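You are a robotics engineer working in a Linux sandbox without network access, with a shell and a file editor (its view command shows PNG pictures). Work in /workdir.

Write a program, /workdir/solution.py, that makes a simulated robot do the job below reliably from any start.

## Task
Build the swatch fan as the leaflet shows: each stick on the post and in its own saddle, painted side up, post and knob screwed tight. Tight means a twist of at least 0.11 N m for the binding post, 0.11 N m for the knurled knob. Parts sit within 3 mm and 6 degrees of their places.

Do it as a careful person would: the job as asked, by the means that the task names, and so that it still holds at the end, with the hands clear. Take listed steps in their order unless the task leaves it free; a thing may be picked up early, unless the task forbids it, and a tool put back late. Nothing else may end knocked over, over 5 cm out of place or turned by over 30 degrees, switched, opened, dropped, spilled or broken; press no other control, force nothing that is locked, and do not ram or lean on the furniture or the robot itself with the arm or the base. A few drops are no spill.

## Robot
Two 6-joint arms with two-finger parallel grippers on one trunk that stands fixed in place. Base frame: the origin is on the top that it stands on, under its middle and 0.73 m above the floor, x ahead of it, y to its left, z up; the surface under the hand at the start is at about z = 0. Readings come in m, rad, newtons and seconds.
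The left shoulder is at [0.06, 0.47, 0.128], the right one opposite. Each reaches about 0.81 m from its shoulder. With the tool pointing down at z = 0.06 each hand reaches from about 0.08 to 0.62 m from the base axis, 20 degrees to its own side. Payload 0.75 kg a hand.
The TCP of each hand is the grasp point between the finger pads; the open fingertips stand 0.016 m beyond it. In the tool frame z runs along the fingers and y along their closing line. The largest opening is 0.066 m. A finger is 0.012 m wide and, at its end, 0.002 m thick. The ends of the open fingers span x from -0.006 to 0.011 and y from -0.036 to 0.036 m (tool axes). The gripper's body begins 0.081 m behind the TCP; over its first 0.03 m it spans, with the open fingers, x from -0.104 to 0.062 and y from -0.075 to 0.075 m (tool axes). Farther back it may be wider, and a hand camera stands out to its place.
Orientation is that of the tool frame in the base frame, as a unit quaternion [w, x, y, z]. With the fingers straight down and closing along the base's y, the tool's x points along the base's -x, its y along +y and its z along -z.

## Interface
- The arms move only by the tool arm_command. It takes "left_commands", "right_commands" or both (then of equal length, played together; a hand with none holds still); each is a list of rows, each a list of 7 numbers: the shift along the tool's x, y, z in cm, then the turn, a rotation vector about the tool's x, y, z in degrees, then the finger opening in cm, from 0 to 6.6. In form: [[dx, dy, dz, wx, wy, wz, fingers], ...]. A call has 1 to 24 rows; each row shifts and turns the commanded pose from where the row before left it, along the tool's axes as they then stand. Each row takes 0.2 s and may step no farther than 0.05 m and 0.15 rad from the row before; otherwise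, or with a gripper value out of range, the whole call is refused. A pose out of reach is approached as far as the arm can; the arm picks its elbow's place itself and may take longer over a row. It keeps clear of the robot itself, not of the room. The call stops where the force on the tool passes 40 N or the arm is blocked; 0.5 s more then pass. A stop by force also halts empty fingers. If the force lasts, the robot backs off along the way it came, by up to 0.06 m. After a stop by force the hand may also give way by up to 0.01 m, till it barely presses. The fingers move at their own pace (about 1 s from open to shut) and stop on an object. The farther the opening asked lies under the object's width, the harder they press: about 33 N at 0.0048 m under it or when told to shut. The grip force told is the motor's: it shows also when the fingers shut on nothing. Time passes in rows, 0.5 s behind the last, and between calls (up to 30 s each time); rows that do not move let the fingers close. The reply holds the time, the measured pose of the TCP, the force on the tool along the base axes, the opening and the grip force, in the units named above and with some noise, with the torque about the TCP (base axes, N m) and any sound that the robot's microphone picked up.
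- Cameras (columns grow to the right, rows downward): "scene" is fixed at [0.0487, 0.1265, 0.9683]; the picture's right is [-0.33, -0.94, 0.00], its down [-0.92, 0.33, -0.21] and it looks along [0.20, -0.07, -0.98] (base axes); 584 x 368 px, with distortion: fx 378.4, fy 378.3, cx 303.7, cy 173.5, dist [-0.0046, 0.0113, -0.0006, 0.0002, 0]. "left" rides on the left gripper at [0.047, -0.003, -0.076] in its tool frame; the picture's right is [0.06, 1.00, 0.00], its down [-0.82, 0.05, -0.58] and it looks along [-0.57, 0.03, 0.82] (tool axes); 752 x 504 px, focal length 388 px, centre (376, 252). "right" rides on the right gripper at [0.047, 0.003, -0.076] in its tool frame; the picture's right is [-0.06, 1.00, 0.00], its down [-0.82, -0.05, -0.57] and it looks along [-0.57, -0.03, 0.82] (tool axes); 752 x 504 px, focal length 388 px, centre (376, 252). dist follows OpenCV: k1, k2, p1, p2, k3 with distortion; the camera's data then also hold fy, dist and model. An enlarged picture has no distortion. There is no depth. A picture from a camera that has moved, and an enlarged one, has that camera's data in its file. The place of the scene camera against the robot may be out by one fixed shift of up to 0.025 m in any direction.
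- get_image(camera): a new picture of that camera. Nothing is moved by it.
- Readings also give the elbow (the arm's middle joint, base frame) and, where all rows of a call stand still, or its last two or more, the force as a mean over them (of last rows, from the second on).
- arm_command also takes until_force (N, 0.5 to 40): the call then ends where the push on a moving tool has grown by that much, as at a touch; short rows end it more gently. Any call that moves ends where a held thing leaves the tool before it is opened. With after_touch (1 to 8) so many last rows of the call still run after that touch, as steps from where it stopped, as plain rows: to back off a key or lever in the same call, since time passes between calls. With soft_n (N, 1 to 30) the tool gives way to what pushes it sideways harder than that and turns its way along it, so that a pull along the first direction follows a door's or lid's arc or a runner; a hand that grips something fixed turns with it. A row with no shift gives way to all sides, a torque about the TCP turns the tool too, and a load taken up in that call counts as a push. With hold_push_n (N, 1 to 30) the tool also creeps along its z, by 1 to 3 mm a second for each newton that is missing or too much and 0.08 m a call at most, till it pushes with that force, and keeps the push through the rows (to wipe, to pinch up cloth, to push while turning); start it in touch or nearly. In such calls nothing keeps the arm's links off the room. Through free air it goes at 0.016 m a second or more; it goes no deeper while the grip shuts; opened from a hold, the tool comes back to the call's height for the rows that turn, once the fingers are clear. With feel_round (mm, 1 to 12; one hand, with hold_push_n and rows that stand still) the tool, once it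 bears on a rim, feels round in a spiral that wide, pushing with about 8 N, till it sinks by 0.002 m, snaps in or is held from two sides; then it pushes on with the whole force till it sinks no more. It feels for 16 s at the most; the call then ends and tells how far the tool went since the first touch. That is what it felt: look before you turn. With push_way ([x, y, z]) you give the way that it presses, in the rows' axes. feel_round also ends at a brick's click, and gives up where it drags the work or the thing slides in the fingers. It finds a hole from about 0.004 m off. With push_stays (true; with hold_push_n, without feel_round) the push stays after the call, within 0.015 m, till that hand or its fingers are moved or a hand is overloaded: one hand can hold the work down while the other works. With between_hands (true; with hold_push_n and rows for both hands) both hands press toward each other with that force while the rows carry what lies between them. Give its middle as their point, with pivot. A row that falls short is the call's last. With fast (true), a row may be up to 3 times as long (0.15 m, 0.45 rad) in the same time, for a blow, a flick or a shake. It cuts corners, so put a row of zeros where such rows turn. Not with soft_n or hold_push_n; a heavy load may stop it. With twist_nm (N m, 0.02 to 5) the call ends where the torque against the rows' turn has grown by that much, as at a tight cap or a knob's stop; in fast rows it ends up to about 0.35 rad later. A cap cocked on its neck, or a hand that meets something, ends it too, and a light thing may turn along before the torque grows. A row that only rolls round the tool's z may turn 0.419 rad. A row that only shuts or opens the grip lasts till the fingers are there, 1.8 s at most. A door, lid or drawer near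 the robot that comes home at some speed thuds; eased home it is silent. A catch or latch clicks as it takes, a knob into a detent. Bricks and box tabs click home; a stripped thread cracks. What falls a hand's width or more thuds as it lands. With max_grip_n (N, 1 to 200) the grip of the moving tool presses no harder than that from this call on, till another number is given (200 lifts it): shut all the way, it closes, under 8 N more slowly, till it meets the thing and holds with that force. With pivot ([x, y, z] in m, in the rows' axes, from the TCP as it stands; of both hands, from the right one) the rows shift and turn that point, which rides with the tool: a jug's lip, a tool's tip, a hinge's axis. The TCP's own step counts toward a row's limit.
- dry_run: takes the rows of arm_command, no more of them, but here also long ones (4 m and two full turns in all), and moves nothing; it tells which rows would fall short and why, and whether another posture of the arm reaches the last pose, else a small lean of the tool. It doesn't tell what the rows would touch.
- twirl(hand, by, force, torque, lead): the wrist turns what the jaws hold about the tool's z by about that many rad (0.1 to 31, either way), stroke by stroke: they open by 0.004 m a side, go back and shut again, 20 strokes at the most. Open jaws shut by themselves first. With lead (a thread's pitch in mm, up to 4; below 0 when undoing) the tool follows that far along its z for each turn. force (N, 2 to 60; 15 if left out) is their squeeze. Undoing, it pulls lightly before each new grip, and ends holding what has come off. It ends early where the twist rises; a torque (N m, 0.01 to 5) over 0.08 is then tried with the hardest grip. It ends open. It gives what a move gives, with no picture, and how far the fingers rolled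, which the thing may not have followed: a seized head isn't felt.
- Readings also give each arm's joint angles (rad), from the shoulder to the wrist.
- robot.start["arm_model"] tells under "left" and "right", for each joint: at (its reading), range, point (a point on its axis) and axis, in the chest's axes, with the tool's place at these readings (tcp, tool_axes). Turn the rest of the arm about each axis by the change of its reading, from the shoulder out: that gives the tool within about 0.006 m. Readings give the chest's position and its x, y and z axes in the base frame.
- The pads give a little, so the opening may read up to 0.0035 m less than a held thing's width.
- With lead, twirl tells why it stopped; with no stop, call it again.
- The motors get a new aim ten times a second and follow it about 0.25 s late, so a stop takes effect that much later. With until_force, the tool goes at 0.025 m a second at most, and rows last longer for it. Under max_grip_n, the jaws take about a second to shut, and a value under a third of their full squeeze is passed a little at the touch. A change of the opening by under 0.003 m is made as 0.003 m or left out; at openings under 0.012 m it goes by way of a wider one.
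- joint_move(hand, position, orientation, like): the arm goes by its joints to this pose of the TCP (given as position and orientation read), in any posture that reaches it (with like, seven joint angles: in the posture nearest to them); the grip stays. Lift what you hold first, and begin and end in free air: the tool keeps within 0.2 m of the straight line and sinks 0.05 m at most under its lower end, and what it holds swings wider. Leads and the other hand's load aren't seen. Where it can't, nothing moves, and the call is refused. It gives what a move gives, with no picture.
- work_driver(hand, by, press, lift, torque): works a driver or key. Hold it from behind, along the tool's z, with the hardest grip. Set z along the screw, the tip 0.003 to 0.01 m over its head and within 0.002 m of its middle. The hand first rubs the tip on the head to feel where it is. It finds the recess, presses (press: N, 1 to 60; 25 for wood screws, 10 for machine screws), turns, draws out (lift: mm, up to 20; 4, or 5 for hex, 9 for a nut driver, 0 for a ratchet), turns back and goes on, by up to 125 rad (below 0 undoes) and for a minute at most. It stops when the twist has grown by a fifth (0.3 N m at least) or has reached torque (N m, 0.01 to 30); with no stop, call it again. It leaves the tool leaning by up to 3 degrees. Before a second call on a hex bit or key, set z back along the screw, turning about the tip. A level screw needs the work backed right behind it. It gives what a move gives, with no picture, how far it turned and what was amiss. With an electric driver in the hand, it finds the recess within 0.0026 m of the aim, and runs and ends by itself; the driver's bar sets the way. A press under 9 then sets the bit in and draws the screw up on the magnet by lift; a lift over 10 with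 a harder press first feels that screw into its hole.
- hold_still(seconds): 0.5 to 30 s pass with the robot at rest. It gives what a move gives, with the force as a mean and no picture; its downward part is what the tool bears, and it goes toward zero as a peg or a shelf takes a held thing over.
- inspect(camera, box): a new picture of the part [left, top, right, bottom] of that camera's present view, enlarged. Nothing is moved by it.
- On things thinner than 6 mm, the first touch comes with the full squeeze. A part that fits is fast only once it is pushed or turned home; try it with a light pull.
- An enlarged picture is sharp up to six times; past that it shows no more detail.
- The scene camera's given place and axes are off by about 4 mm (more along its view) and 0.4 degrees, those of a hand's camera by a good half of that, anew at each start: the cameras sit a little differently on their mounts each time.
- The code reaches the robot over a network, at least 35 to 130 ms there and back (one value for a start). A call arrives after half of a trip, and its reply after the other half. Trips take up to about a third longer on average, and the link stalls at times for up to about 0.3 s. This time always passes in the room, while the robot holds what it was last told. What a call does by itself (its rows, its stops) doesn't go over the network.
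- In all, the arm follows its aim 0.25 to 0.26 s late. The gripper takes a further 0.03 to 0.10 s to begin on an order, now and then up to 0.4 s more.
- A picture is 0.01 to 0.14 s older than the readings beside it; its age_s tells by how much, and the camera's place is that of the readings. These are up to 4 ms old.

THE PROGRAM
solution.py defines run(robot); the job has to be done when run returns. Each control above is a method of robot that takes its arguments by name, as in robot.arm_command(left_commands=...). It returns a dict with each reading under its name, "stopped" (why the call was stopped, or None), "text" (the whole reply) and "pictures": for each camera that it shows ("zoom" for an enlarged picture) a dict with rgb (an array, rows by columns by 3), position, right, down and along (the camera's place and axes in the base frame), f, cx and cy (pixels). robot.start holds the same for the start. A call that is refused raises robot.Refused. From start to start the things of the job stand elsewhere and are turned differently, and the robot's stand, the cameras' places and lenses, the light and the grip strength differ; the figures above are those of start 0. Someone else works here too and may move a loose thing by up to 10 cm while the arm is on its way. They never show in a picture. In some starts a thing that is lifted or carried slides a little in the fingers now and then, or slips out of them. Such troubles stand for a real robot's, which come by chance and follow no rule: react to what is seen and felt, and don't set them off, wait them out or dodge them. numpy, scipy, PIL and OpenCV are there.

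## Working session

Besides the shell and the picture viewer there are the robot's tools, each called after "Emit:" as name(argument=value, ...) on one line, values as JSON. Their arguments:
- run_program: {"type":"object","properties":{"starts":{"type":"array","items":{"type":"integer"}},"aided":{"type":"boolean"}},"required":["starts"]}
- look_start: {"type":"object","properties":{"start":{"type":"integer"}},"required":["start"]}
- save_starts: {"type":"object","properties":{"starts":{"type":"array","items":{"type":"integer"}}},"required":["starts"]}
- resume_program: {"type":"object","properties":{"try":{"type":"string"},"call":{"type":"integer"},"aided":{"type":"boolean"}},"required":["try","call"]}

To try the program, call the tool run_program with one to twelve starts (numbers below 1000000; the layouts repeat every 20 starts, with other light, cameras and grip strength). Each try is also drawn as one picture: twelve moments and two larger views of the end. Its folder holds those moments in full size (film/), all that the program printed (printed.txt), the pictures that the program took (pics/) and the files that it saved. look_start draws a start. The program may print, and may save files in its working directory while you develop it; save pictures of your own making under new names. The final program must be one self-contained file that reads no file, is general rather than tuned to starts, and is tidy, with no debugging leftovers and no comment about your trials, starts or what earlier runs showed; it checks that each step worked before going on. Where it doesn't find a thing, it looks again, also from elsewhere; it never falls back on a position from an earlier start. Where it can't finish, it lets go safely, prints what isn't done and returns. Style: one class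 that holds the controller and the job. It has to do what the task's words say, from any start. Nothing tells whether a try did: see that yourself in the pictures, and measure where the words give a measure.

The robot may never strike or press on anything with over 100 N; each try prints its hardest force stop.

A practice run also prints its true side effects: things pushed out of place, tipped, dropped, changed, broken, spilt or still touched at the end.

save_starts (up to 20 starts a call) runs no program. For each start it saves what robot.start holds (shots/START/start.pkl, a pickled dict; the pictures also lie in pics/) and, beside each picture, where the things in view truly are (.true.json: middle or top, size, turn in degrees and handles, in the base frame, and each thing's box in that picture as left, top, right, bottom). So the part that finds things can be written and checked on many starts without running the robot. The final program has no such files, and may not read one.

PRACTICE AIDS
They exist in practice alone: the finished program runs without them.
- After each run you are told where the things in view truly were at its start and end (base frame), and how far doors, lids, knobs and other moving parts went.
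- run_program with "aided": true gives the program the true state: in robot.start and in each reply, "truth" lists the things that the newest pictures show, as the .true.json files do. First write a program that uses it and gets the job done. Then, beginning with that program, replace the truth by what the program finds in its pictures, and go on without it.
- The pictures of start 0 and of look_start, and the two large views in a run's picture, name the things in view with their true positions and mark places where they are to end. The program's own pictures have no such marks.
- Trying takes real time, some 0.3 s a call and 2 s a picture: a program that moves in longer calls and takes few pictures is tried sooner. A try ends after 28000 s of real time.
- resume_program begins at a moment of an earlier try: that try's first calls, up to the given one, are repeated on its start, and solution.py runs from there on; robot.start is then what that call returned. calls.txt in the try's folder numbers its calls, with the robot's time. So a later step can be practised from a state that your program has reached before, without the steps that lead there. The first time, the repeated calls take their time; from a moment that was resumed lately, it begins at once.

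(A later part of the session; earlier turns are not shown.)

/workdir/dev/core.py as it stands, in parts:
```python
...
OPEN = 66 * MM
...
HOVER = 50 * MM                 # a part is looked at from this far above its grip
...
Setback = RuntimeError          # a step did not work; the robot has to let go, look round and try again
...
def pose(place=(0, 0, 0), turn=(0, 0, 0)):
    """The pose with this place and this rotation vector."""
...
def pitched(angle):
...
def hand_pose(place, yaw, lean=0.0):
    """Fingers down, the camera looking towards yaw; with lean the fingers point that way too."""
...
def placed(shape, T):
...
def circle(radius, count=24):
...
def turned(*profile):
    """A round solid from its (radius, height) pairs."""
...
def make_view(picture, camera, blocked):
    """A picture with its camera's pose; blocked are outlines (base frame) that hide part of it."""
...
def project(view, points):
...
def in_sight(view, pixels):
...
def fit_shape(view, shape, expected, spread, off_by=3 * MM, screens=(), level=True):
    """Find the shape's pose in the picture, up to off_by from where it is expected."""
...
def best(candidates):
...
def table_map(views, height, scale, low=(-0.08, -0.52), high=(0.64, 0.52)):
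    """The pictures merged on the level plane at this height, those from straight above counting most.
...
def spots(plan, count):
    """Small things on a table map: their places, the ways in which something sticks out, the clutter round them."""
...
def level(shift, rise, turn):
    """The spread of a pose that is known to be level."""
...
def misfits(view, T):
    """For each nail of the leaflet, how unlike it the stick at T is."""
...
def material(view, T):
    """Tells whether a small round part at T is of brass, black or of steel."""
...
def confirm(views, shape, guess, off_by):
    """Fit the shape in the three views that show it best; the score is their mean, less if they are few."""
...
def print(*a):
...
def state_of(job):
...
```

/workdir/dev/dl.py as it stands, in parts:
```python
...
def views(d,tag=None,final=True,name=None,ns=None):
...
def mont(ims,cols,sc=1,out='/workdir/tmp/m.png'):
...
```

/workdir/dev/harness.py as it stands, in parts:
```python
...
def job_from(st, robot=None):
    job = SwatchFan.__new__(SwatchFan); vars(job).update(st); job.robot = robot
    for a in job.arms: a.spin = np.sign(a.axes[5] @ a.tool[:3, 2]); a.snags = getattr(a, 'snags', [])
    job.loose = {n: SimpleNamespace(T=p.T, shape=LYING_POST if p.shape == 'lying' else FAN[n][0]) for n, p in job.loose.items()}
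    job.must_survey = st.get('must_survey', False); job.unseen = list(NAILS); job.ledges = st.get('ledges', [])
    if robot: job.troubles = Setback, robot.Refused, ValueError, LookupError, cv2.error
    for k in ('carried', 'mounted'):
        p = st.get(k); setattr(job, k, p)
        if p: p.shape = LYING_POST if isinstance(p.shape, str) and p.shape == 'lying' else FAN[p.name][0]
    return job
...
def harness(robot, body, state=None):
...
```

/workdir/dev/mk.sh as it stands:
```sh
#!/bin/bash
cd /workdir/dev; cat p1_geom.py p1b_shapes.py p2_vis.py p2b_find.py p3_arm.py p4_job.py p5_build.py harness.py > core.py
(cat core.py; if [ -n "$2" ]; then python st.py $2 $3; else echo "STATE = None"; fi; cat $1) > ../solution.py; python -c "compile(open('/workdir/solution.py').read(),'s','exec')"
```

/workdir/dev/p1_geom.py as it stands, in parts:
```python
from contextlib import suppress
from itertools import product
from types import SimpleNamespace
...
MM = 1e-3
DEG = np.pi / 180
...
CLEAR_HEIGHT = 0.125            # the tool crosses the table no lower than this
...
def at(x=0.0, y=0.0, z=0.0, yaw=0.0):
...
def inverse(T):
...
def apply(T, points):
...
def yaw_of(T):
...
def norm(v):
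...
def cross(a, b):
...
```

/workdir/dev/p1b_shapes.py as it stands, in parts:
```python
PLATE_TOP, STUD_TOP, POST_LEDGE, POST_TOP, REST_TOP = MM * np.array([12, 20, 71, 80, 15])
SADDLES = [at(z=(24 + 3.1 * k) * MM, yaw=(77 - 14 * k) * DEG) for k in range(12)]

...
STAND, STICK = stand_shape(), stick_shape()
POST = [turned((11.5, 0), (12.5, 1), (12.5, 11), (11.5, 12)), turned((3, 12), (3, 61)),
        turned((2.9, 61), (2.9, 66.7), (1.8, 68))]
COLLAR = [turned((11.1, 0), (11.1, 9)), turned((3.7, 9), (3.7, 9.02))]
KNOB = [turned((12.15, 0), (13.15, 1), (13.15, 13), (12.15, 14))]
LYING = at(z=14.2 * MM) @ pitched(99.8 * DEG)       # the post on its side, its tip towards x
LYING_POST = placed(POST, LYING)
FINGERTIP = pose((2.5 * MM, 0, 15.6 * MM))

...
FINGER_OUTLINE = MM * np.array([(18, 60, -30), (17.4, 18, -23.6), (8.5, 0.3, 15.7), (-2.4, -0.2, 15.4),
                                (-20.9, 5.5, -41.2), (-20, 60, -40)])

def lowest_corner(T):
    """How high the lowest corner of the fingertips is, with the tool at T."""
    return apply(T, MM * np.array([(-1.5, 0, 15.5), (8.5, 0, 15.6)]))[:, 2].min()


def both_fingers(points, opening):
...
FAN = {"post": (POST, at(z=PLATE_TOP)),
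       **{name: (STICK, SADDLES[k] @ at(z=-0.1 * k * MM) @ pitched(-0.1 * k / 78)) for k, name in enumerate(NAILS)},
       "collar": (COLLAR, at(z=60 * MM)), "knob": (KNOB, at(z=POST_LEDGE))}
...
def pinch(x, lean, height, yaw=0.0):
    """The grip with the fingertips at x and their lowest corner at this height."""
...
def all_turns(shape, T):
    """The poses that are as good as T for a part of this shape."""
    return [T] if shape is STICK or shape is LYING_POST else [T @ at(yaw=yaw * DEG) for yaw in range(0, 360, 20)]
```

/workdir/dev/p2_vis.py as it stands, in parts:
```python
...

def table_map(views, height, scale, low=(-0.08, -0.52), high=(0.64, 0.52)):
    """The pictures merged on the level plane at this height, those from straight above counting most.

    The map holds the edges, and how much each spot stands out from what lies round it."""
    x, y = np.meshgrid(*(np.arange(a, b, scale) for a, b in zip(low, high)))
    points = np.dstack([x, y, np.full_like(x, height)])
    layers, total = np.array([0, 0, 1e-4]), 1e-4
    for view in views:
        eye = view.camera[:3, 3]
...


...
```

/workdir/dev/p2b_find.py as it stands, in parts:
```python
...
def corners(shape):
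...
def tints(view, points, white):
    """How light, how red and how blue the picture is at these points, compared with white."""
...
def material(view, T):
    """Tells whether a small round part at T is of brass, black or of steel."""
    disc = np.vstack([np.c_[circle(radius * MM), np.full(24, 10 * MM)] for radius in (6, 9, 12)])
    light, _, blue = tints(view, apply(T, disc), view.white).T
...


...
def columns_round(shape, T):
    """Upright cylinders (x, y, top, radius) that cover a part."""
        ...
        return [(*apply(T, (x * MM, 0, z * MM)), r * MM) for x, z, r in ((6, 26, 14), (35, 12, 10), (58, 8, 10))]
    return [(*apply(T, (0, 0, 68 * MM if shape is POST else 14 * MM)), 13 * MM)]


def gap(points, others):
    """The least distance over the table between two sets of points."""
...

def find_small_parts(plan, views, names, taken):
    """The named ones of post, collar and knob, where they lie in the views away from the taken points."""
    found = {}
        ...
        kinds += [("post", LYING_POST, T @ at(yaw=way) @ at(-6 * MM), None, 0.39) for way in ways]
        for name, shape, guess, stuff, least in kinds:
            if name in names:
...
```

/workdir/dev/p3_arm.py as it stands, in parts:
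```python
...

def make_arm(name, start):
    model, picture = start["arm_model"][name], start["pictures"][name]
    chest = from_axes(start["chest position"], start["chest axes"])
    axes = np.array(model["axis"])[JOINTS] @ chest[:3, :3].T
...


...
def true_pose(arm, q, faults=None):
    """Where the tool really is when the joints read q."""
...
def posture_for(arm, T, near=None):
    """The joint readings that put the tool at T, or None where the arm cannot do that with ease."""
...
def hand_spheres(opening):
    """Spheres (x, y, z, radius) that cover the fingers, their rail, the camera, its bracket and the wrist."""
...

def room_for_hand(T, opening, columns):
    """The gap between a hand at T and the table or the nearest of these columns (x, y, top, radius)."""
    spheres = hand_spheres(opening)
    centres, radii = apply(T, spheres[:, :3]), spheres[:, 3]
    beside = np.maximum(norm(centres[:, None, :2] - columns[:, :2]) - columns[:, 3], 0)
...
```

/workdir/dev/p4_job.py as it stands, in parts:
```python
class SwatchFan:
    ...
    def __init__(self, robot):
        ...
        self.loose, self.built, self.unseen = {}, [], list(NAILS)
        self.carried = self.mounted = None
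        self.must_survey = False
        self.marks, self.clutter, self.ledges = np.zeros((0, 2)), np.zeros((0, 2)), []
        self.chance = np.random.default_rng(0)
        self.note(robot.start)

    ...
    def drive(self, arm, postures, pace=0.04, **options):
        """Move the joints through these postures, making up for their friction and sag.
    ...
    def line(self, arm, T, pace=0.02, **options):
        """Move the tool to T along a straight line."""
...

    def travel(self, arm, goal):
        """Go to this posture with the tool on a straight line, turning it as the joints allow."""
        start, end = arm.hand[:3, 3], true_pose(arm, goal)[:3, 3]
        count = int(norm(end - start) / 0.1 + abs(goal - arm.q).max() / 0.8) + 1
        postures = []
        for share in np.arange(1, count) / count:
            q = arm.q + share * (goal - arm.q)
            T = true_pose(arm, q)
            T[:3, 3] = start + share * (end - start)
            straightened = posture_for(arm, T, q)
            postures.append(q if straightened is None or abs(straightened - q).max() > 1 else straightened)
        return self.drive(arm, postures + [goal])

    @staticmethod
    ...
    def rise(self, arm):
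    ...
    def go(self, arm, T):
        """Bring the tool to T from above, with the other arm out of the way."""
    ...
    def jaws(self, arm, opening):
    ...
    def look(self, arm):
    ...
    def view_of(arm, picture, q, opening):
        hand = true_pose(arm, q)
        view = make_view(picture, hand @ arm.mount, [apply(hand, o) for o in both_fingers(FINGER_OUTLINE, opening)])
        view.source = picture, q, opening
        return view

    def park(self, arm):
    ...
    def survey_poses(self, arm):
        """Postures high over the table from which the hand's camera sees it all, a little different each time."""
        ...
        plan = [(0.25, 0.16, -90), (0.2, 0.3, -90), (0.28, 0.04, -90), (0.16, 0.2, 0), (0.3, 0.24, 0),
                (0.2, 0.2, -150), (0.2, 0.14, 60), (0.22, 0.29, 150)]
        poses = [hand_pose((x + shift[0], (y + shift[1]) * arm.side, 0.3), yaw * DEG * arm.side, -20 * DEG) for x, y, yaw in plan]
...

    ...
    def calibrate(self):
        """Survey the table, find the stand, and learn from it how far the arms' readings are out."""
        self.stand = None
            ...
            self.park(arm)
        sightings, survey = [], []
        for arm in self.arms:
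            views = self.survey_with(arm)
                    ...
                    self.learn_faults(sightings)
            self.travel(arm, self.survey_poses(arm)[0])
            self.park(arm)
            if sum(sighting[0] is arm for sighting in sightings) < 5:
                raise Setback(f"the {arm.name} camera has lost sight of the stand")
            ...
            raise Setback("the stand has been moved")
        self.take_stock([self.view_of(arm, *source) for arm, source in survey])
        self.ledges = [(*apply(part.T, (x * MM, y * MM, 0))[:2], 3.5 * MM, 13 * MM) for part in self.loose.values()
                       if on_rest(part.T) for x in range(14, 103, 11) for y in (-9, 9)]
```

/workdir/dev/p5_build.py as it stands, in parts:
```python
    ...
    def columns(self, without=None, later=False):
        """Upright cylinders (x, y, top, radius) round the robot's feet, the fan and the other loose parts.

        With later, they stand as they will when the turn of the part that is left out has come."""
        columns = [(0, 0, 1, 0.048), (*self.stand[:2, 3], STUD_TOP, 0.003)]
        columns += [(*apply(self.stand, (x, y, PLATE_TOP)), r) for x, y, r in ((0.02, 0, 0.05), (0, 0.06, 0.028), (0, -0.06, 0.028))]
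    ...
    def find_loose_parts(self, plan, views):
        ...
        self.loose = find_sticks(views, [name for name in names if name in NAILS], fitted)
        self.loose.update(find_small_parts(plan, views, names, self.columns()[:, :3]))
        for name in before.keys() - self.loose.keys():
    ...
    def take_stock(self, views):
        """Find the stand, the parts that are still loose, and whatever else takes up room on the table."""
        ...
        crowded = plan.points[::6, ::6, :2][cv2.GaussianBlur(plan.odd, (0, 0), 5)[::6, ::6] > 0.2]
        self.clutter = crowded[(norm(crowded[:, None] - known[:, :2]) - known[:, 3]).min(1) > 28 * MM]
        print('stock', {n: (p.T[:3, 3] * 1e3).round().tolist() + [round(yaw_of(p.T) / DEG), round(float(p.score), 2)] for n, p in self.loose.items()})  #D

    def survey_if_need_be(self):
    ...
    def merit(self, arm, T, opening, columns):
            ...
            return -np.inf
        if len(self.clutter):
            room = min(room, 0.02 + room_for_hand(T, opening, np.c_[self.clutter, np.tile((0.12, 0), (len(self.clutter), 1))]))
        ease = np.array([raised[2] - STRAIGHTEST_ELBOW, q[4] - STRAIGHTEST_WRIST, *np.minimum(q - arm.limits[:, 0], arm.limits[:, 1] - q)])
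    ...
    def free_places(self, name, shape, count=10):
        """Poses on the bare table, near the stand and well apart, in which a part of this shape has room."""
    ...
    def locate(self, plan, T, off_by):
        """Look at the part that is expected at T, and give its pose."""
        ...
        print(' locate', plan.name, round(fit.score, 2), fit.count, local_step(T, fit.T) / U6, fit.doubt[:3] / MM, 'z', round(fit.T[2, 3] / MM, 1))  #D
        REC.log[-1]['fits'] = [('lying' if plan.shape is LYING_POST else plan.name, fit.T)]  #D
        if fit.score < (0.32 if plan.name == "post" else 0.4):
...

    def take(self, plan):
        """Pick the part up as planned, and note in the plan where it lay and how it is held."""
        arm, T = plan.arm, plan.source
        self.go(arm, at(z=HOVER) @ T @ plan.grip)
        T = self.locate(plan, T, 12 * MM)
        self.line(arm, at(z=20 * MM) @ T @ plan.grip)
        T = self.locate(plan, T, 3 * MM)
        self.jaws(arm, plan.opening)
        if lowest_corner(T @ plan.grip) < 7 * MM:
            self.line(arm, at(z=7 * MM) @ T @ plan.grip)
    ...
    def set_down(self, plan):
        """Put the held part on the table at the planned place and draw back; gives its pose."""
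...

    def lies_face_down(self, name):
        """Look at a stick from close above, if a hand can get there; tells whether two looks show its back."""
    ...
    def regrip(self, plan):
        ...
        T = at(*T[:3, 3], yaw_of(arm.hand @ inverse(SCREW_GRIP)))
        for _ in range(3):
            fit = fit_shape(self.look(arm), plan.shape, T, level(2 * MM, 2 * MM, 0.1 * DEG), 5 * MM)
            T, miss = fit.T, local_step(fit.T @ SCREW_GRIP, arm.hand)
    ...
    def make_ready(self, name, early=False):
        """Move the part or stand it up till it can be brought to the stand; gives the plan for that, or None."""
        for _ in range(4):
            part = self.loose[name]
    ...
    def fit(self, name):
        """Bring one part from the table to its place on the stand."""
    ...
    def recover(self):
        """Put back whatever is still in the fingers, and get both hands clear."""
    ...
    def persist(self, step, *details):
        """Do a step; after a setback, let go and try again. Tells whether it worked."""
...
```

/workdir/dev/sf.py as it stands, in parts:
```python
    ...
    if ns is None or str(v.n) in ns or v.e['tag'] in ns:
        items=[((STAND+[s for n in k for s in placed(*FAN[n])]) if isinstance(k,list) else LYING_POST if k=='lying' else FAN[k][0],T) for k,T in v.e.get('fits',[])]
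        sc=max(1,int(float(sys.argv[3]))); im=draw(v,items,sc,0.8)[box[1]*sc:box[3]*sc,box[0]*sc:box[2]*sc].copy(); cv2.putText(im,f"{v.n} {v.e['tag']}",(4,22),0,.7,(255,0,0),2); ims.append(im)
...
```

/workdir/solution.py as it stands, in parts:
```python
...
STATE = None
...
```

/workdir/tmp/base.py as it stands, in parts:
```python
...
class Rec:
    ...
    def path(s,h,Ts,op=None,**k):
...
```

```bash
cd /workdir/dev; cp p5_build.py p5_v5.py; cp p4_job.py p4_v5.py; python - <<'E'
import re
def sub(f,a,b,n=1):
    s=open(f).read(); assert s.count(a)>=1,(f,a); assert n!=1 or s.count(a)==1,(f,a,s.count(a)); open(f,'w').write(s.replace(a,b))
sub('p1_geom.py','from itertools import product','from itertools import combinations, product')
sub('p1b_shapes.py','SADDLES = [','LEAFLET_TOP, LEAFLET_LEAN = 0.265, 0.53             # a leaflet leans back by this share of its height\nSADDLES = [')
open('p2b_find.py','a').write('''

def matched_points(views):
    """The places of the small features that two of the views agree on."""
    sift, seen, points = cv2.SIFT_create(1200, contrastThreshold=0.025), [], []
    for view in views:
        features, looks = sift.detectAndCompute(view.rgb, view.free.astype(np.uint8))
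        if len(features) > 1:
            rays = np.c_[(cv2.KeyPoint_convert(features) - view.centre) / view.focal, np.ones(len(features))]
            seen.append((view.camera[:3, 3], rays @ view.camera[:3, :3].T / norm(rays)[:, None], looks / norm(looks)[:, None]))
    for (eye, rays, looks), (other_eye, other_rays, other_looks) in combinations(seen, 2):
        likeness = looks @ other_looks.T
        match = likeness.argmax(1)
        normals = cross(rays, other_rays[match])
        meet = ((likeness.argmax(0)[match] == np.arange(len(match))) & (likeness.max(1) > 0.93) & (norm(normals) > 0.2)
                & (abs(normals @ (other_eye - eye)) < 3 * MM * norm(normals)))
        depths = (cross(other_eye - eye, other_rays[match]) * normals)[meet].sum(1) / norm(normals[meet]) ** 2
        points.append((eye + rays[meet] * depths[:, None])[depths > 0.1])
    return np.vstack(points)


def find_leaflets(views):
    """Upright cylinders (x, y, top, radius) under the leaflets that lean back along the far side of the table."""
    points = np.unique(np.round(matched_points(views) / (4 * MM)), axis=0) * 4 * MM
    points, columns = points[(points[:, 0] > 0.35) & (points[:, 2] > 0.02) & (points[:, 2] < LEAFLET_TOP)], []

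    def board(yaw):
        x, y, z = apply(at(yaw=-yaw), points).T
        feet = x - LEAFLET_LEAN * z
        alike = (abs(feet[:, None] - feet) < 4 * MM) & (abs(y[:, None] - y) < 0.25)
        most = alike[alike.sum(1).argmax()]
        return SimpleNamespace(score=most.sum(), T=at(yaw=yaw) @ at(feet[most].mean()))

    for _ in range(2):
        T = best(board(yaw * DEG) for yaw in range(-30, 31)).T if len(points) else np.eye(4)
        x, y, z = apply(inverse(T), points).T
        sides = np.sort(y[abs(x - LEAFLET_LEAN * z) < 7 * MM])
        sides = sides[(abs(sides[:, None] - sides) < 15 * MM).sum(1) > 2]
        sides = max(np.split(sides, np.flatnonzero(np.diff(sides) > 0.09) + 1), key=len)
        print('leaflet', len(points), len(sides), len(sides) and apply(T, [(0, sides[0], 0), (0, sides[-1], 0)])[:, :2].ravel() * 1e3, round(yaw_of(T) / DEG))  #D
        if len(sides) > 12:
            columns += [(*apply(T, (LEAFLET_LEAN * top + 7 * MM, side, top)), 10 * MM)
                        for top in np.linspace(0.01, LEAFLET_TOP, 10)
                        for side in np.arange(sides[0] - 10 * MM, sides[-1] + 20 * MM, 14 * MM)]
            points = points[(y < sides[0] - 0.03) | (y > sides[-1] + 0.03)]
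    return columns
''')
sub('p3_arm.py','''def room_for_hand(T, opening, columns):
    """The gap between a hand at T and the table or the nearest of these columns (x, y, top, radius)."""
    spheres = hand_spheres(opening)
''','''def room_for_hand(T, opening, columns, load=()):
    """The gap between a hand at T, with the spheres of its load, and the table or the nearest column (x, y, top, radius)."""
    spheres = np.vstack([hand_spheres(opening), *load])
''')
sub('p4_job.py','''        self.marks, self.clutter, self.ledges = np.zeros((0, 2)), np.zeros((0, 2)), []
''','''        self.marks, self.clutter, self.ledges, self.leaflets = np.zeros((0, 2)), [], [], []
''')
sub('p4_job.py','''    def travel(self, arm, goal):
        """Go to this posture with the tool on a straight line, turning it as the joints allow."""
        start, end = arm.hand[:3, 3], true_pose(arm, goal)[:3, 3]
        count = int(norm(end - start) / 0.1 + abs(goal - arm.q).max() / 0.8) + 1
        postures = []
        for share in np.arange(1, count) / count:
            q = arm.q + share * (goal - arm.q)
            T = true_pose(arm, q)
            T[:3, 3] = start + share * (end - start)
            straightened = posture_for(arm, T, q)
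            postures.append(q if straightened is None or abs(straightened - q).max() > 1 else straightened)
        return self.drive(arm, postures + [goal])
''','''    def passing(self, arm, T, q, columns):
        """The posture near q for the tool at T, raised and drawn in as far as it takes to pass the columns."""
        load = columns_round(self.carried.shape, self.carried.held) if self.carried else ()
        inwards = (arm.points[0, :2] - T[:2, 3]) / gap(arm.points[0], T[:3, 3])
        options = []
        for way in np.arange(0, 0.25, 0.02):
            moved = at(*inwards * max(way - 0.04, 0), min(way, 0.04)) @ T
            posture = posture_for(arm, moved, q)
            if posture is not None and abs(posture - q).max() < 1:
                room = room_for_hand(moved, arm.opening, columns, load)
                if room > 25 * MM:
                    return posture
                options.append(SimpleNamespace(score=room - way / 10, q=posture))
        return best(options).q if options else q

    def travel(self, arm, goal):
        """Go to this posture with the tool on a straight line, but round tall things when it crosses the table."""
        start, end = arm.hand[:3, 3], true_pose(arm, goal)[:3, 3]
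        count = int(norm(end - start) / 0.06 + abs(goal - arm.q).max() / 0.6) + 1
        crossing = min(start[2], end[2]) > CLEAR_HEIGHT - 0.02
        postures = []
        for share in np.arange(1, count) / count:
            q = arm.q + share * (goal - arm.q)
            T = true_pose(arm, q)
            T[:3, 3] = start + share * (end - start)
            postures.append(self.passing(arm, T, q, np.array([TRUNK, *self.leaflets, *self.clutter])) if crossing else posture_for(arm, T, q))
        return self.drive(arm, [q for q in postures if q is not None] + [goal])
''')
sub('p3_arm.py','''

def make_arm(''','''TRUNK = 0, 0, 1, 0.048                                         # as an upright cylinder (x, y, top, radius)


def make_arm(''')
sub('p5_build.py','columns = [(0, 0, 1, 0.048), (*self.stand[:2, 3], STUD_TOP, 0.003)]','columns = [TRUNK, *self.leaflets, (*self.stand[:2, 3], STUD_TOP, 0.003)]')
sub('p5_build.py','''round the robot's feet, the fan and the other loose parts.''','''round the robot, the leaflets, the fan and the other loose parts.''')
sub('p5_build.py','''        self.clutter = crowded[(norm(crowded[:, None] - known[:, :2]) - known[:, 3]).min(1) > 28 * MM]''','''        self.clutter = [(*spot, 0.12, 0) for spot in crowded if (norm(spot - known[:, :2]) - known[:, 3]).min() > 28 * MM]''')
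sub('p5_build.py','''        if len(self.clutter):
            room = min(room, 0.02 + room_for_hand(T, opening, np.c_[self.clutter, np.tile((0.12, 0), (len(self.clutter), 1))]))''','''        room = min(room, 0.02 + room_for_hand(T, opening, np.array([TRUNK, *self.clutter])))''')
E
grep -n "FAULT_SIZES = " -A4 p3_arm.py; ./mk.sh full.py; cat > t54.py <<'E'
from dl import *
L=pickle.load(open('tall.pkl','rb'))
for r in sys.argv[1:]:
    s=int(r.split('start')[1])%20
    d=load(r)
    ns=[e['n'] for e in d['log'][:90] if e['name']=='get_image' and not e['tag']]
    vs=views(d,ns=ns); t0=time.time(); builtins.print(r,end=' ')
    if 'leaflet' in L.get(s,{}):
        t=L[s]['leaflet']; F=at(t['centre'][0],t['centre'][1],0,(t['yaw']+90)*DEG)@at(-0.0965); builtins.print('true',(apply(F,[(0,-.21,0),(0,.21,0)])[:,:2].ravel()*1e3).round(),t['yaw']+90)
    else: builtins.print()
    c=find_leaflets(vs)
E
python t54.py 033_start102 032_start4 033_start113 032_start19 032_start3 033_start100 033_start101 033_start109 033_start114 032_start15
```

```text
11:FAULT_SIZES = np.r_[[0.04] * 6, 1e-6, [0.01] * 4, 1e-6, [3 * MM] * 3, [0.008] * 3, [2 * MM] * 3, [0.008] * 3]
12-TRUNK = 0, 0, 1, 0.048                                         # as an upright cylinder (x, y, top, radius)
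13-
14-
15-def make_arm(name, start):
033_start102 true [ 397. -150.  463.  265.] -9.0
leaflet 305 225 [ 396.05 -132.84  457.56  255.55] -9
leaflet 0 0 0 0
032_start4 true [ 393. -203.  408.  217.] -2.0
leaflet 634 477 [ 398.08 -191.23  412.04  208.42] -2
leaflet 43 20 [ 441.2  -454.4   436.16 -406.51] 6
033_start113 true [ 455. -188.  433.  232.] 3.0
leaflet 424 303 [ 451.08 -169.1   430.53  222.87] 3
leaflet 12 1 [ 347.24 -411.36  347.24 -411.36] -1
032_start19 true [466. -18. 466. 402.] 0.0
leaflet 264 199 [463.04  -4.37 456.19 387.65] 1
leaflet 49 42 [ 430.22 -375.52  432.79 -301.93] -2
032_start3 true [ 507. -127.  434.  287.] 10.0
leaflet 662 524 [502.95 -93.53 430.36 279.91] 11
leaflet 37 9 [ 343.19 -329.88  344.44 -294.06] -2
033_start100 true [ 488. -216.  517.  203.] -4.0
leaflet 221 168 [ 494.05 -186.43  514.16  197.14] -3
leaflet 21 7 [ 360.59 -336.7   354.59 -314.31] 15
033_start101 
leaflet 230 171 [ 443.07 -236.94  484.19   97.94] -7
leaflet 11 3 [474.4  146.16 481.6  158.63] -30
033_start109 true [ 440. -308.  447.  112.] -1.0
leaflet 336 265 [ 435.4  -291.08  442.31  104.38] -1
leaflet 4 0 0 14
033_start114 true [515. -87. 493. 333.] 3.0
leaflet 319 185 [517.89 -73.16 497.34 318.81] 3
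leaflet 87 48 [ 496.83 -432.79  492.85 -356.79] 3
032_start15 true [ 399. -190.  399.  230.] 0.0
leaflet 861 694 [ 409.61 -172.81  402.55  231.77] 1
leaflet 7 4 [ 318.65 -321.76  324.4  -310.94] -28
```

```bash
cd /workdir/dev; cat > ed.py <<'E'
def sub(f,a,b,n=1):
    s=open(f).read(); assert s.count(a)>=1,(f,a); assert n!=1 or s.count(a)==1,(f,a,s.count(a)); open(f,'w').write(s.replace(a,b))
E
python - <<'E'
from ed import sub
sub('p2b_find.py','    for _ in range(2):\n        T = best(board','    for _ in range(3):\n        T = best(board')
sub('p4_job.py','''    def passing(self, arm, T, q, columns):
        """The posture near q for the tool at T, raised and drawn in as far as it takes to pass the columns."""
        load''','''    def passing(self, arm, T, q, crossing):
        """The posture near q for the tool at T; in crossing the table it is raised and drawn in to pass tall things."""
        columns = np.array([TRUNK, *self.leaflets, *self.clutter])
        load''')
sub('p4_job.py','                if room > 25 * MM:\n','                if room > 25 * MM or not crossing:\n')
sub('p4_job.py','''        """Go to this posture with the tool on a straight line, but round tall things when it crosses the table."""''','''        """Go to this posture with the tool on a straight line where that is free, turning it as the joints allow."""''')
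sub('p4_job.py','''        crossing = min(start[2], end[2]) > CLEAR_HEIGHT - 0.02
''','')
sub('p4_job.py','''            postures.append(self.passing(arm, T, q, np.array([TRUNK, *self.leaflets, *self.clutter])) if crossing else posture_for(arm, T, q))
        return self.drive(arm, [q for q in postures if q is not None] + [goal])''','''            postures.append(self.passing(arm, T, q, min(start[2], end[2]) > CLEAR_HEIGHT - 0.02))
        return self.drive(arm, postures + [goal])''')
sub('p4_job.py','''        sightings, survey = [], []
''','''        sightings, survey, ahead = [], [], []
''')
sub('p4_job.py','''            self.travel(arm, self.survey_poses(arm)[0])
            self.park(arm)
''','''            for y in 0.1, 0.26, 0.42:
                self.travel(arm, posture_for(arm, hand_pose((0.25, y * arm.side, 0.3), 0)))
                ahead.append((arm, self.look(arm).source))
            self.park(arm)
''')
sub('p4_job.py','''        self.take_stock([self.view_of(arm, *source) for arm, source in survey])
''','''        self.leaflets = find_leaflets(self.view_of(arm, *source) for arm, source in survey + ahead)
        self.take_stock([self.view_of(arm, *source) for arm, source in survey])
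''')
sub('p4_job.py','''"""Survey the table, find the stand, and learn from it how far the arms' readings are out."""''','''"""Find the stand, learn from it how far the arms' readings are out, and then map the table."""''')
sub('p2_vis.py','low=(-0.08, -0.52)','low=(-0.12, -0.52)')
# wheels
sub('p1b_shapes.py','''FINGERTIP =''','''WHEELS = {name: placed(shape, at(z=radius * MM) @ pitched(np.pi / 2) @ at(z=-middle * MM))   # on the rim, top towards x
          for name, shape, radius, middle in (("collar", COLLAR, 11.1, 4.5), ("knob", KNOB, 13.15, 7))}
FINGERTIP =''')
sub('p1b_shapes.py','''KNOB = [turned((12.15, 0), (13.15, 1), (13.15, 13), (12.15, 14))]''','''KNOB = [turned((12.15, 0), (13.15, 1), (13.15, 13), (12.15, 14)), turned((3.2, -0.02), (3.2, 0))]''')
sub('p1b_shapes.py','''    return [T] if shape is STICK or shape is LYING_POST else [T @ at(yaw=yaw * DEG) for yaw in range(0, 360, 20)]''',
'''    is_round = shape is POST or shape is COLLAR or shape is KNOB
    return [T @ at(yaw=yaw * DEG) for yaw in range(0, 360, 20)] if is_round else [T]''')
sub('p2b_find.py','''    return [(*apply(T, (0, 0, 68 * MM if shape is POST else 14 * MM)), 13 * MM)]''','''    return [(*apply(T, (0, 0, max(corners(shape)[:, 2].max(), 14 * MM))), 13 * MM)]''')
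sub('p2b_find.py','''def find_small_parts(plan, views, names, taken):
    """The named ones of post, collar and knob, where they lie in the views away from the taken points."""''','''def find_small_parts(plan, views, names, taken, fallen):
    """The named ones of post, collar and knob, away from the taken points; a fallen one may stand on its rim."""''')
sub('p2b_find.py','''        for name, shape, guess, stuff, least in kinds:''','''        kinds += [(name, WHEELS[name], T @ at(yaw=yaw * DEG), *rest) for name, _, _, *rest in kinds[:2]
                  if name == fallen for yaw in range(0, 180, 20)]
        for name, shape, guess, stuff, least in kinds:''')
sub('p2b_find.py','''    disc = np.vstack([np.c_[circle(radius * MM), np.full(24, 10 * MM)] for radius in (6, 9, 12)])''','''    disc = np.vstack([np.c_[circle(radius * MM), np.full(24, 10 * MM)] for radius in (5, 8, 12)])''')
sub('p5_build.py','''find_small_parts(plan, views, names, self.columns()[:, :3]))''','''find_small_parts(plan, views, names, self.columns()[:, :3], self.last_taken))''')
sub('p4_job.py','self.carried = self.mounted = None\n','self.carried = self.mounted = self.last_taken = None\n')
sub('p5_build.py','''        arm, T = plan.arm, plan.source
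        self.go(arm, at(z=HOVER) @ T @ plan.grip)
        T = self.locate(plan, T, 12 * MM)
        self.line(arm, at(z=20 * MM) @ T @ plan.grip)
        T = self.locate(plan, T, 3 * MM)
        self.jaws(arm, plan.opening)
''','''        arm, T, self.last_taken = plan.arm, self.approach(plan), plan.name
        self.jaws(arm, plan.opening)
''')
sub('p5_build.py','''    def take(self, plan):
''','''    def approach(self, plan):
        """Bring the hand to just above its grip, looking at the part on the way; gives the part's pose."""
        self.go(plan.arm, at(z=HOVER) @ plan.source @ plan.grip)
        T = self.locate(plan, plan.source, 12 * MM)
        self.line(plan.arm, at(z=20 * MM) @ T @ plan.grip)
        return self.locate(plan, T, 3 * MM)

    def take(self, plan):
''')
sub('p5_build.py','''    def lies_face_down(self, name):''','''    def topple(self, name):
        """Push a collar or knob that stands on its rim over onto its underside."""
        part = self.loose[name]
        for _ in range(2):
            plan = self.plan(name, [(0, pinch(17 * MM, 0, 18 * MM, yaw * DEG)) for yaw in range(0, 360, 30)], [part.T])
            if plan.merit == -np.inf:
                raise Setback(f"the {name} is out of reach")
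            part.T = self.approach(plan)
            hole, top = (tints(plan.view, apply(part.T, MM * np.c_[np.full(24, x), circle(1.5) + (0, 13)]), plan.view.white)
                         for x in (-7, 7))
            break
        self.jaws(plan.arm, 0)
        for push in 0, -22 * MM:
            self.line(plan.arm, part.T @ at(push) @ plan.grip, pace=0.003)
        self.rise(plan.arm)
        self.jaws(plan.arm, OPEN)
        part.shape, part.T = FAN[name][0], at(*apply(part.T, (-18 * MM, 0, 0))[:2])

    def lies_face_down(self, name):''')
E
python - <<'E'
from dl import *
import glob,os
# pictures of the knob's underside?
print([f for f in glob.glob('/workdir/*')])
E
```

```text
['/workdir/shots', '/workdir/solution.py', '/workdir/dev', '/workdir/tmp', '/workdir/pics', '/workdir/start0', '/workdir/runs']
```

```bash
cd /workdir/dev; python - <<'E'
from ed import sub
sub('p5_build.py','''        for _ in range(2):
            plan = self.plan(name, [(0, pinch(17 * MM, 0, 18 * MM, yaw * DEG)) for yaw in range(0, 360, 30)], [part.T])
            if plan.merit == -np.inf:
                raise Setback(f"the {name} is out of reach")
            part.T = self.approach(plan)
            hole, top = (tints(plan.view, apply(part.T, MM * np.c_[np.full(24, x), circle(1.5) + (0, 13)]), plan.view.white)
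                         for x in (-7, 7))
            break
        self.jaws(plan.arm, 0)
        for push in 0, -22 * MM:
            self.line(plan.arm, part.T @ at(push) @ plan.grip, pace=0.003)
        self.rise(plan.arm)
        self.jaws(plan.arm, OPEN)
        part.shape, part.T = FAN[name][0], at(*apply(part.T, (-18 * MM, 0, 0))[:2])
''','''        plan = self.plan(name, [(0, pinch(17 * MM, 0, 17 * MM, yaw * DEG)) for yaw in range(0, 360, 30)], [part.T])
        if plan.merit == -np.inf:
            raise Setback(f"the {name} is out of reach")
        T = self.approach(plan)
        self.jaws(plan.arm, 0)
        for push in 0, -20 * MM:
            self.line(plan.arm, T @ at(push) @ plan.grip, pace=0.003)
        self.rise(plan.arm)
        self.jaws(plan.arm, OPEN)
        part.shape, part.T = FAN[name][0], at(*apply(T, (-18 * MM, 0, 0))[:2])
''')
sub('p5_build.py','''        """Move the part or stand it up till it can be brought to the stand; gives the plan for that, or None."""
''','''        """Move the part or set it upright till it can be brought to the stand; gives the plan for that, or None."""
        if self.loose[name].shape is WHEELS.get(name):
            self.topple(name)
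''')
sub('p2b_find.py','for yaw in range(0, 180, 20)]','for yaw in range(0, 360, 20)]')
sub('p5_build.py',"""[('lying' if plan.shape is LYING_POST else plan.name, fit.T)]""","""[('lying' if plan.shape is LYING_POST else 'wheel' + plan.name if plan.shape is WHEELS.get(plan.name) else plan.name, fit.T)]""")
sub('sf.py',"else LYING_POST if k=='lying'","else WHEELS[k[5:]] if k.startswith('wheel') else LYING_POST if k=='lying'")
sub('harness.py',"job.ledges = st.get('ledges', [])","job.ledges = st.get('ledges', []); job.leaflets = st.get('leaflets', []); job.last_taken = st.get('last_taken'); job.clutter = [(*c[:2], 0.12, 0) for c in st['clutter']]")
sub('p5_build.py',"round(float(p.score), 2)] for n, p in self.loose.items()})","round(float(p.score), 2)] + ['rim'] * (p.shape is WHEELS.get(n)) for n, p in self.loose.items()})")
E
cat > e16.py <<'E'
def body(job, rec):
    job.persist(job.calibrate)
    def wheel(name):
        job.survey_if_need_be()
        W = WHEELS[name][0].frame
        plan = job.plan(name, [(0, pinch(0, -45 * DEG, 1.0 * MM))], [T @ at(yaw=a * DEG) @ W for T in job.free_places(name, COLLAR, 5) for a in range(0, 360, 30)])
        if plan.merit == -np.inf: plan = job.plan(name, [(0, pinch(0, 45 * DEG, 1.0 * MM))], [T @ at(yaw=a * DEG) @ W for T in job.free_places(name, COLLAR, 5) for a in range(0, 360, 30)])
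        job.take(plan); job.set_down(plan)
        job.loose.pop(name); job.must_survey = True; job.survey_if_need_be()
        plan = job.make_ready(name)
        job.approach(plan); job.rise(plan.arm)
    for name in 'collar', 'knob':
        rec.tag = name
        try: wheel(name)
        except job.troubles as e: print('Setback: ', repr(e)); job.recover()
    rec.tag = 'post'
    job.persist(job.fit, 'post')
def run(robot): harness(robot, body, STATE)
E
./mk.sh e16.py; cat > t55.py <<'E'
from dl import *
d=load('040_start216'); job=job_from(d['state']); ns=[e['n'] for e in d['log'][917:957] if e['name']=='get_image']
vs=views(d,ns=ns); job.last_taken='collar'; t=time.time(); job.take_stock(vs); print(time.time()-t)
job.loose={}; 
d=load('040_start209'); job=job_from(d['state'])
for a,b in((916,955),(955,997),(997,1037)):
    ns=[e['n'] for e in d['log'][a:b] if e['name']=='get_image']
    vs=views(d,ns=ns); job.loose={}; job.last_taken='knob'; t=time.time(); job.take_stock(vs); print(time.time()-t)
E
python t55.py
```

```text
stock {'knob': [408.0, 165.0, 0.0, 0, 0.63], 'collar': [165.0, 130.0, -0.0, -55, 0.63, 'rim']}
33.809932470321655
stock {}
33.89709687232971
stock {}
36.63468956947327
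stock {}
35.43100666999817
```

```bash
cd /workdir/dev; cat > t56.py <<'E'
from dl import *
d=load('040_start209'); job=job_from(d['state']); X=np.array([-0.06,-0.079,0]); ims=[]
for a,b in((916,955),(955,997),(997,1037)):
    ns=[e['n'] for e in d['log'][a:b] if e['name']=='get_image']
    vs=views(d,ns=ns); plan=table_map(vs,0.011,0.002)
    for k,(T,ways,cl) in enumerate(spots(plan,200)):
        if norm(T[:3,3]-X)<0.03:
            s=confirm(vs,KNOB,T,12*MM); print(k,T[:3,3]*1e3,cl,s.score,[material(*x) for x in s.views],gap(T[:3,3],job.columns()[:,:3]))
    for v in vs:
        p=project(v,X)
        if in_sight(v,p): u,w=p.astype(int); ims.append(cv2.resize(cv2.getRectSubPix(v.rgb,(100,100),(float(u),float(w))),None,fx=2,fy=2))
    ims.append(np.zeros((200,200,3),np.uint8))
mont(ims,8)
E
python t56.py
```

```text
1 [-58. -84.   0.] 0.21889828 0.48951883417403597 ['brass', 'black'] 0.006966391549509184
5 [-58. -86.   0.] 0.25605145 0.4309509312976078 ['brass', 'black'] 0.008125287123639345
2 [-58. -86.   0.] 0.23652108 0.4234490450460491 ['brass', 'black'] 0.008125287123639345
```

View /workdir/tmp/m.png

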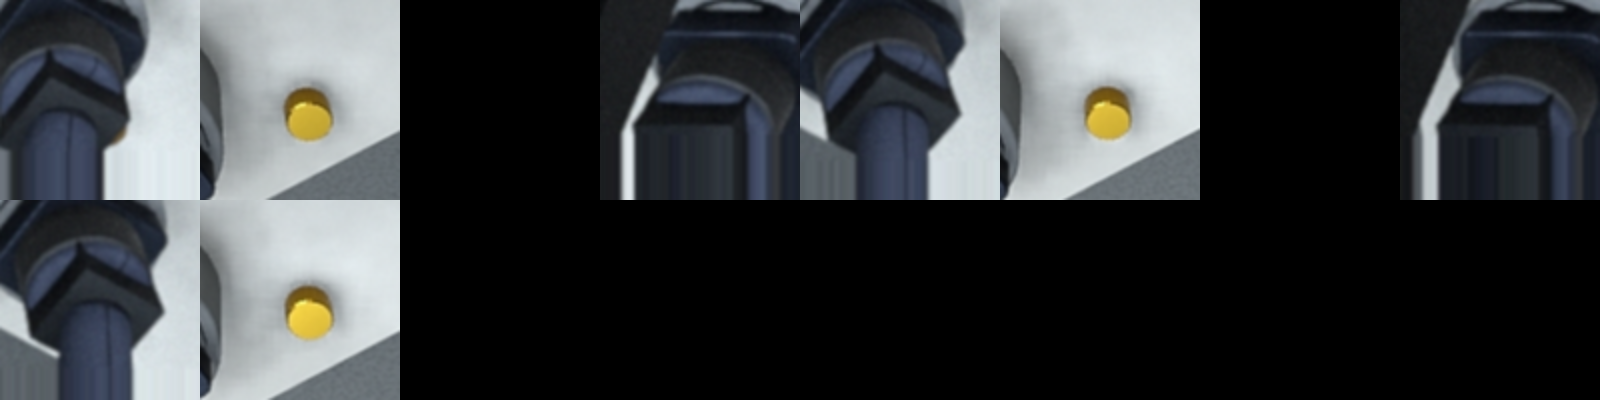

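```bash
cd /workdir/dev; python - <<'E'
from ed import sub
sub('p4_job.py','''        view = make_view(picture, hand @ arm.mount, [apply(hand, o) for o in both_fingers(FINGER_OUTLINE, opening)])
''','''        camera, fingers = hand @ arm.mount, [apply(hand, outline) for outline in both_fingers(FINGER_OUTLINE, opening)]
        view = make_view(picture, camera, [*fingers, apply(at(yaw=np.arctan2(camera[1, 3], camera[0, 3])), TRUNK_OUTLINE)])
''')
sub('p1b_shapes.py','''

def lowest_corner(T):''','''TRUNK_OUTLINE = MM * np.array([(0, side * y, z) for side in (1, -1) for y, z in ((40, 10), (40, 90), (22, 130), (22, 260))[::side]])


def lowest_corner(T):''')
sub('p4_job.py','(0.2, 0.2, -150), (0.2, 0.14, 60)','(0.2, 0.2, -150), (0.09, 0.23, -120), (0.2, 0.14, 60)')
E
./mk.sh e16.py; cat > t57.py <<'E'
from dl import *
d=load('040_start209'); job=job_from(d['state']); ims=[]
ns=[e['n'] for e in d['log'][916:955] if e['name']=='get_image']
for v in views(d,ns=ns):
    if 0<project(v,np.array([0,0,.05]))[0]<752 and 0<project(v,np.array([0,0,.05]))[1]<504 or 0:
        im=v.rgb.copy(); im[~v.free,0]=150; ims.append(im)
mont(ims,4,0.5); print([len(job.survey_poses(a)) for a in job.arms])
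E
python t57.py
```

```text
[8, 8]
```

View /workdir/tmp/m.png

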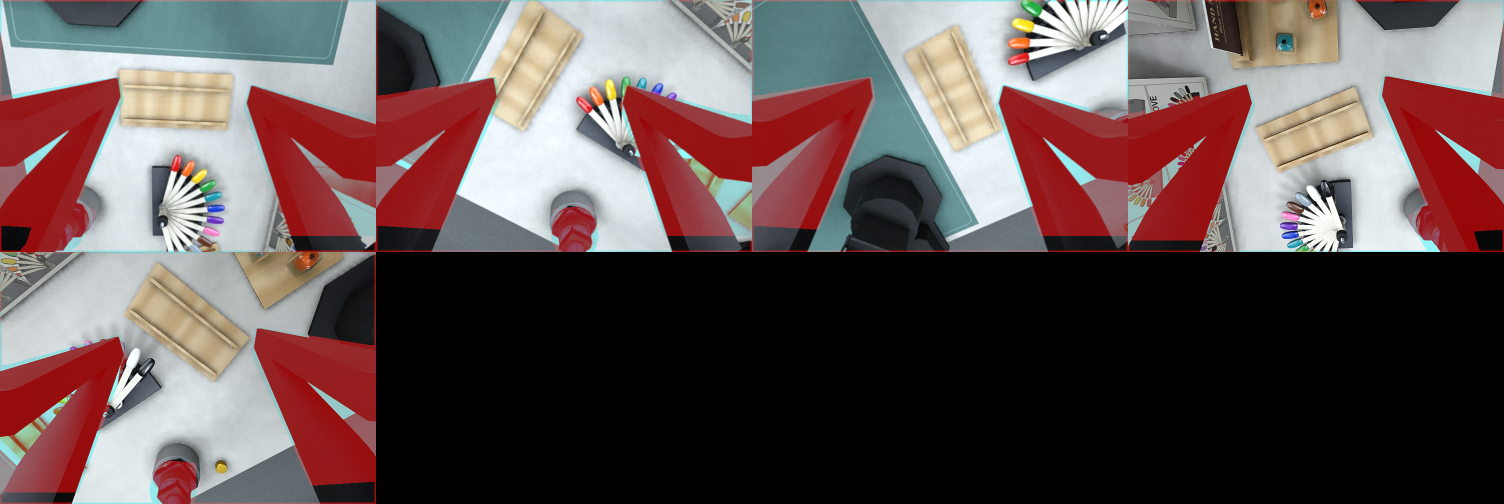

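```bash
cd /workdir/dev; python - <<'E'
from ed import sub
sub('p1b_shapes.py','''TRUNK_OUTLINE = MM * np.array([(0, side * y, z) for side in (1, -1) for y, z in ((40, 10), (40, 90), (22, 130), (22, 260))[::side]])''','''TRUNK_OUTLINE = MM * np.array([(0, 40, 10), (0, 22, 260), (0, -22, 260), (0, -40, 10)])''')
E
./mk.sh e16.py; cat > t58.py <<'E'
from dl import *
import core, glob, os
from core import builtins
core.print=lambda *a:None
runs={}
for r in sorted(glob.glob('/workdir/runs/03[23]_start*')): runs[int(r.split('start')[1])%20]=os.path.basename(r)
for s in map(int,sys.argv[1].split(',')):
    d=load(runs[s]); n0=d['marks']['calibrate'][0]; job=job_from(pickle.loads(d['marks']['calibrate'][1])); old=dict(job.loose); job.loose={}
    ns=[e['n'] for e in d['log'][:n0] if e['name']=='get_image']; vs=views(d,ns=ns)
    job.leaflets=find_leaflets(vs); job.take_stock([v for v in vs if v.camera[2,3]>0.33])
    feas=[[posture_for(a,hand_pose((x,y*a.side,.3),w*DEG*a.side,-20*DEG)) is not None for x,y,w in[(0.28,0.04,-90),(0.09,0.23,-120),(0.22,.29,150),(.2,.14,60)]] for a in job.arms]
    builtins.print(s,len(job.loose),'missing',set(FAN)-set(job.loose),'diff',{n:round(norm(p.T[:2,3]-old[n].T[:2,3])*1e3) for n,p in job.loose.items() if n in old and norm(p.T[:2,3]-old[n].T[:2,3])>0.004},{n:round(float(job.loose[n].score),2) for n in('post','collar','knob') if n in job.loose},len(job.leaflets),len(job.clutter),np.array(feas,int).ravel(),flush=True)
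    pickle.dump(state_of(job),open(f'/workdir/tmp/job{s}.pkl','wb'))
E
(OMP_NUM_THREADS=1 python t58.py 0,1,2,3,4,5,6,7,8,9 > ../tmp/a.txt 2>&1 & OMP_NUM_THREADS=1 python t58.py 10,11,12,13,14,15,16,17,18,19 > ../tmp/b.txt 2>&1; wait); cat ../tmp/a.txt ../tmp/b.txt; cat t24.py
```

```text
0 15 missing set() diff {} {'post': 0.58, 'collar': 0.66, 'knob': 0.64} 300 535 [0 1 1 1 0 1 1 1]
1 15 missing set() diff {} {'post': 0.53, 'collar': 0.64, 'knob': 0.64} 270 370 [0 1 1 1 0 1 1 1]
2 15 missing set() diff {} {'post': 0.58, 'collar': 0.65, 'knob': 0.66} 310 371 [0 1 1 1 0 1 1 1]
3 15 missing set() diff {} {'post': 0.5, 'collar': 0.62, 'knob': 0.6} 300 619 [0 1 1 1 0 1 1 1]
4 15 missing set() diff {} {'post': 0.48, 'collar': 0.61, 'knob': 0.58} 370 468 [0 1 1 1 0 1 1 1]
5 15 missing set() diff {} {'post': 0.49, 'collar': 0.64, 'knob': 0.6} 300 466 [0 1 1 1 0 1 1 1]
6 15 missing set() diff {} {'post': 0.5, 'collar': 0.63, 'knob': 0.61} 310 543 [0 1 1 1 0 1 1 1]
7 15 missing set() diff {} {'post': 0.49, 'collar': 0.6, 'knob': 0.63} 310 559 [0 1 1 1 0 1 1 1]
8 15 missing set() diff {'grey': 6} {'post': 0.53, 'collar': 0.6, 'knob': 0.62} 390 379 [0 1 1 1 0 1 1 1]
9 15 missing set() diff {} {'post': 0.53, 'collar': 0.64, 'knob': 0.62} 310 498 [0 1 1 1 0 1 1 1]
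10 15 missing set() diff {'grey': 8} {'post': 0.49, 'collar': 0.64, 'knob': 0.64} 310 343 [0 1 1 1 0 1 1 1]
11 15 missing set() diff {} {'post': 0.42, 'collar': 0.62, 'knob': 0.63} 310 536 [0 1 1 1 0 1 1 1]
12 15 missing set() diff {} {'post': 0.55, 'collar': 0.66, 'knob': 0.63} 310 352 [0 1 1 1 0 1 1 1]
13 14 missing {'grey'} diff {'black': 4} {'post': 0.59, 'collar': 0.61, 'knob': 0.56} 310 363 [0 1 1 1 0 1 1 1]
14 15 missing set() diff {} {'post': 0.6, 'collar': 0.63, 'knob': 0.64} 390 368 [0 1 1 1 0 1 1 1]
15 15 missing set() diff {'green': 6} {'post': 0.48, 'collar': 0.6, 'knob': 0.62} 320 527 [0 1 1 1 0 1 1 1]
16 15 missing set() diff {} {'post': 0.54, 'collar': 0.6, 'knob': 0.64} 370 357 [0 1 1 1 0 1 1 1]
17 15 missing set() diff {} {'post': 0.48, 'collar': 0.62, 'knob': 0.59} 300 504 [0 1 1 1 0 1 1 1]
18 15 missing set() diff {} {'post': 0.51, 'collar': 0.62, 'knob': 0.62} 360 389 [0 1 1 1 0 1 1 1]
19 14 missing {'grey'} diff {'blue': 4} {'post': 0.5, 'collar': 0.64, 'knob': 0.63} 390 455 [0 1 1 1 0 1 1 1]
from dl import *
import core
core.print=lambda *a:None
f=lambda p:f"{p.arm.name[0]}{round(np.arctan2(p.grip[0,2],-p.grip[2,2])/DEG)}:{round(p.merit)}"
for s in map(int,sys.argv[1:]):
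    j=caljob(s); t=time.time(); out=[]
    j.take=lambda p:None
    def sd(p): out.append(f'[{p.name} {f(p)} {(j.loose[p.name].T[:2,3]*1e3).round()}>{(p.place[:2,3]*1e3).round()}]'); return p.place
    j.set_down=sd
    for name in FAN:
        if j.built==['post']: j.clear_the_way(); out.append('|')
        p=j.make_ready(name)
        if p is None: out.append(name+' FAIL')
        elif p.merit<22: out.append(name+' '+f(p))
        j.loose.pop(name); j.built.append(name)
    builtins.print(s,' '.join(out).replace('.',''),round(time.time()-t),flush=True)
```

```bash
cd /workdir/dev; cat > t59.py <<'E'
from dl import *
import core, glob, os
for r in('033_start113','032_start19'):
    d=load(r); n0=d['marks']['calibrate'][0]; job=job_from(pickle.loads(d['marks']['calibrate'][1])); T=job.loose['grey'].T if 'grey' in job.loose else None; print(r,T is not None and T[:3,3])
    ns=[e['n'] for e in d['log'][:n0] if e['name']=='get_image']; vs=views(d,ns=ns); print([round(v.camera[2,3],2) for v in vs])
    vs=[v for v in vs if v.camera[2,3]>0.33]
    if T is not None:
        s=confirm(vs,STICK,T,6*MM); print(s.score,[(v.n,round(fit_shape(v,STICK,t,level(3*MM,2*MM,2*DEG),4*MM).score,2),misfits(v,t).min().round(2)) for v,t in s.views])
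E
python t59.py
```

```text
033_start113 [0.4  0.12 0.01]
[np.float64(0.39), np.float64(0.39), np.float64(0.39), np.float64(0.39), np.float64(0.39), np.float64(0.39), np.float64(0.39), np.float64(0.22), np.float64(0.26), np.float64(0.2), np.float64(0.26), np.float64(0.25), np.float64(0.23), np.float64(0.22), np.float64(0.27), np.float64(0.23), np.float64(0.39), np.float64(0.39), np.float64(0.39), np.float64(0.39), np.float64(0.38), np.float64(0.39), np.float64(0.38), np.float64(0.19), np.float64(0.22), np.float64(0.24), np.float64(0.24), np.float64(0.27), np.float64(0.23), np.float64(0.27), np.float64(0.25), np.float64(0.26), np.float64(0.22)]
0.48289900842344713 [(10, np.float64(0.63), np.float64(0.03))]
032_start19 [0.38 0.3  0.01]
[np.float64(0.39), np.float64(0.39), np.float64(0.39), np.float64(0.39), np.float64(0.39), np.float64(0.38), np.float64(0.38), np.float64(0.24), np.float64(0.26), np.float64(0.24), np.float64(0.2), np.float64(0.26), np.float64(0.22), np.float64(0.22), np.float64(0.25), np.float64(0.22), np.float64(0.39), np.float64(0.39), np.float64(0.38), np.float64(0.39), np.float64(0.39), np.float64(0.38), np.float64(0.39), np.float64(0.23), np.float64(0.19), np.float64(0.24), np.float64(0.24), np.float64(0.2), np.float64(0.22), np.float64(0.24), np.float64(0.25), np.float64(0.24), np.float64(0.24)]
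0.4939588953099293 [(17, np.float64(0.64), np.float64(0.04))]
```

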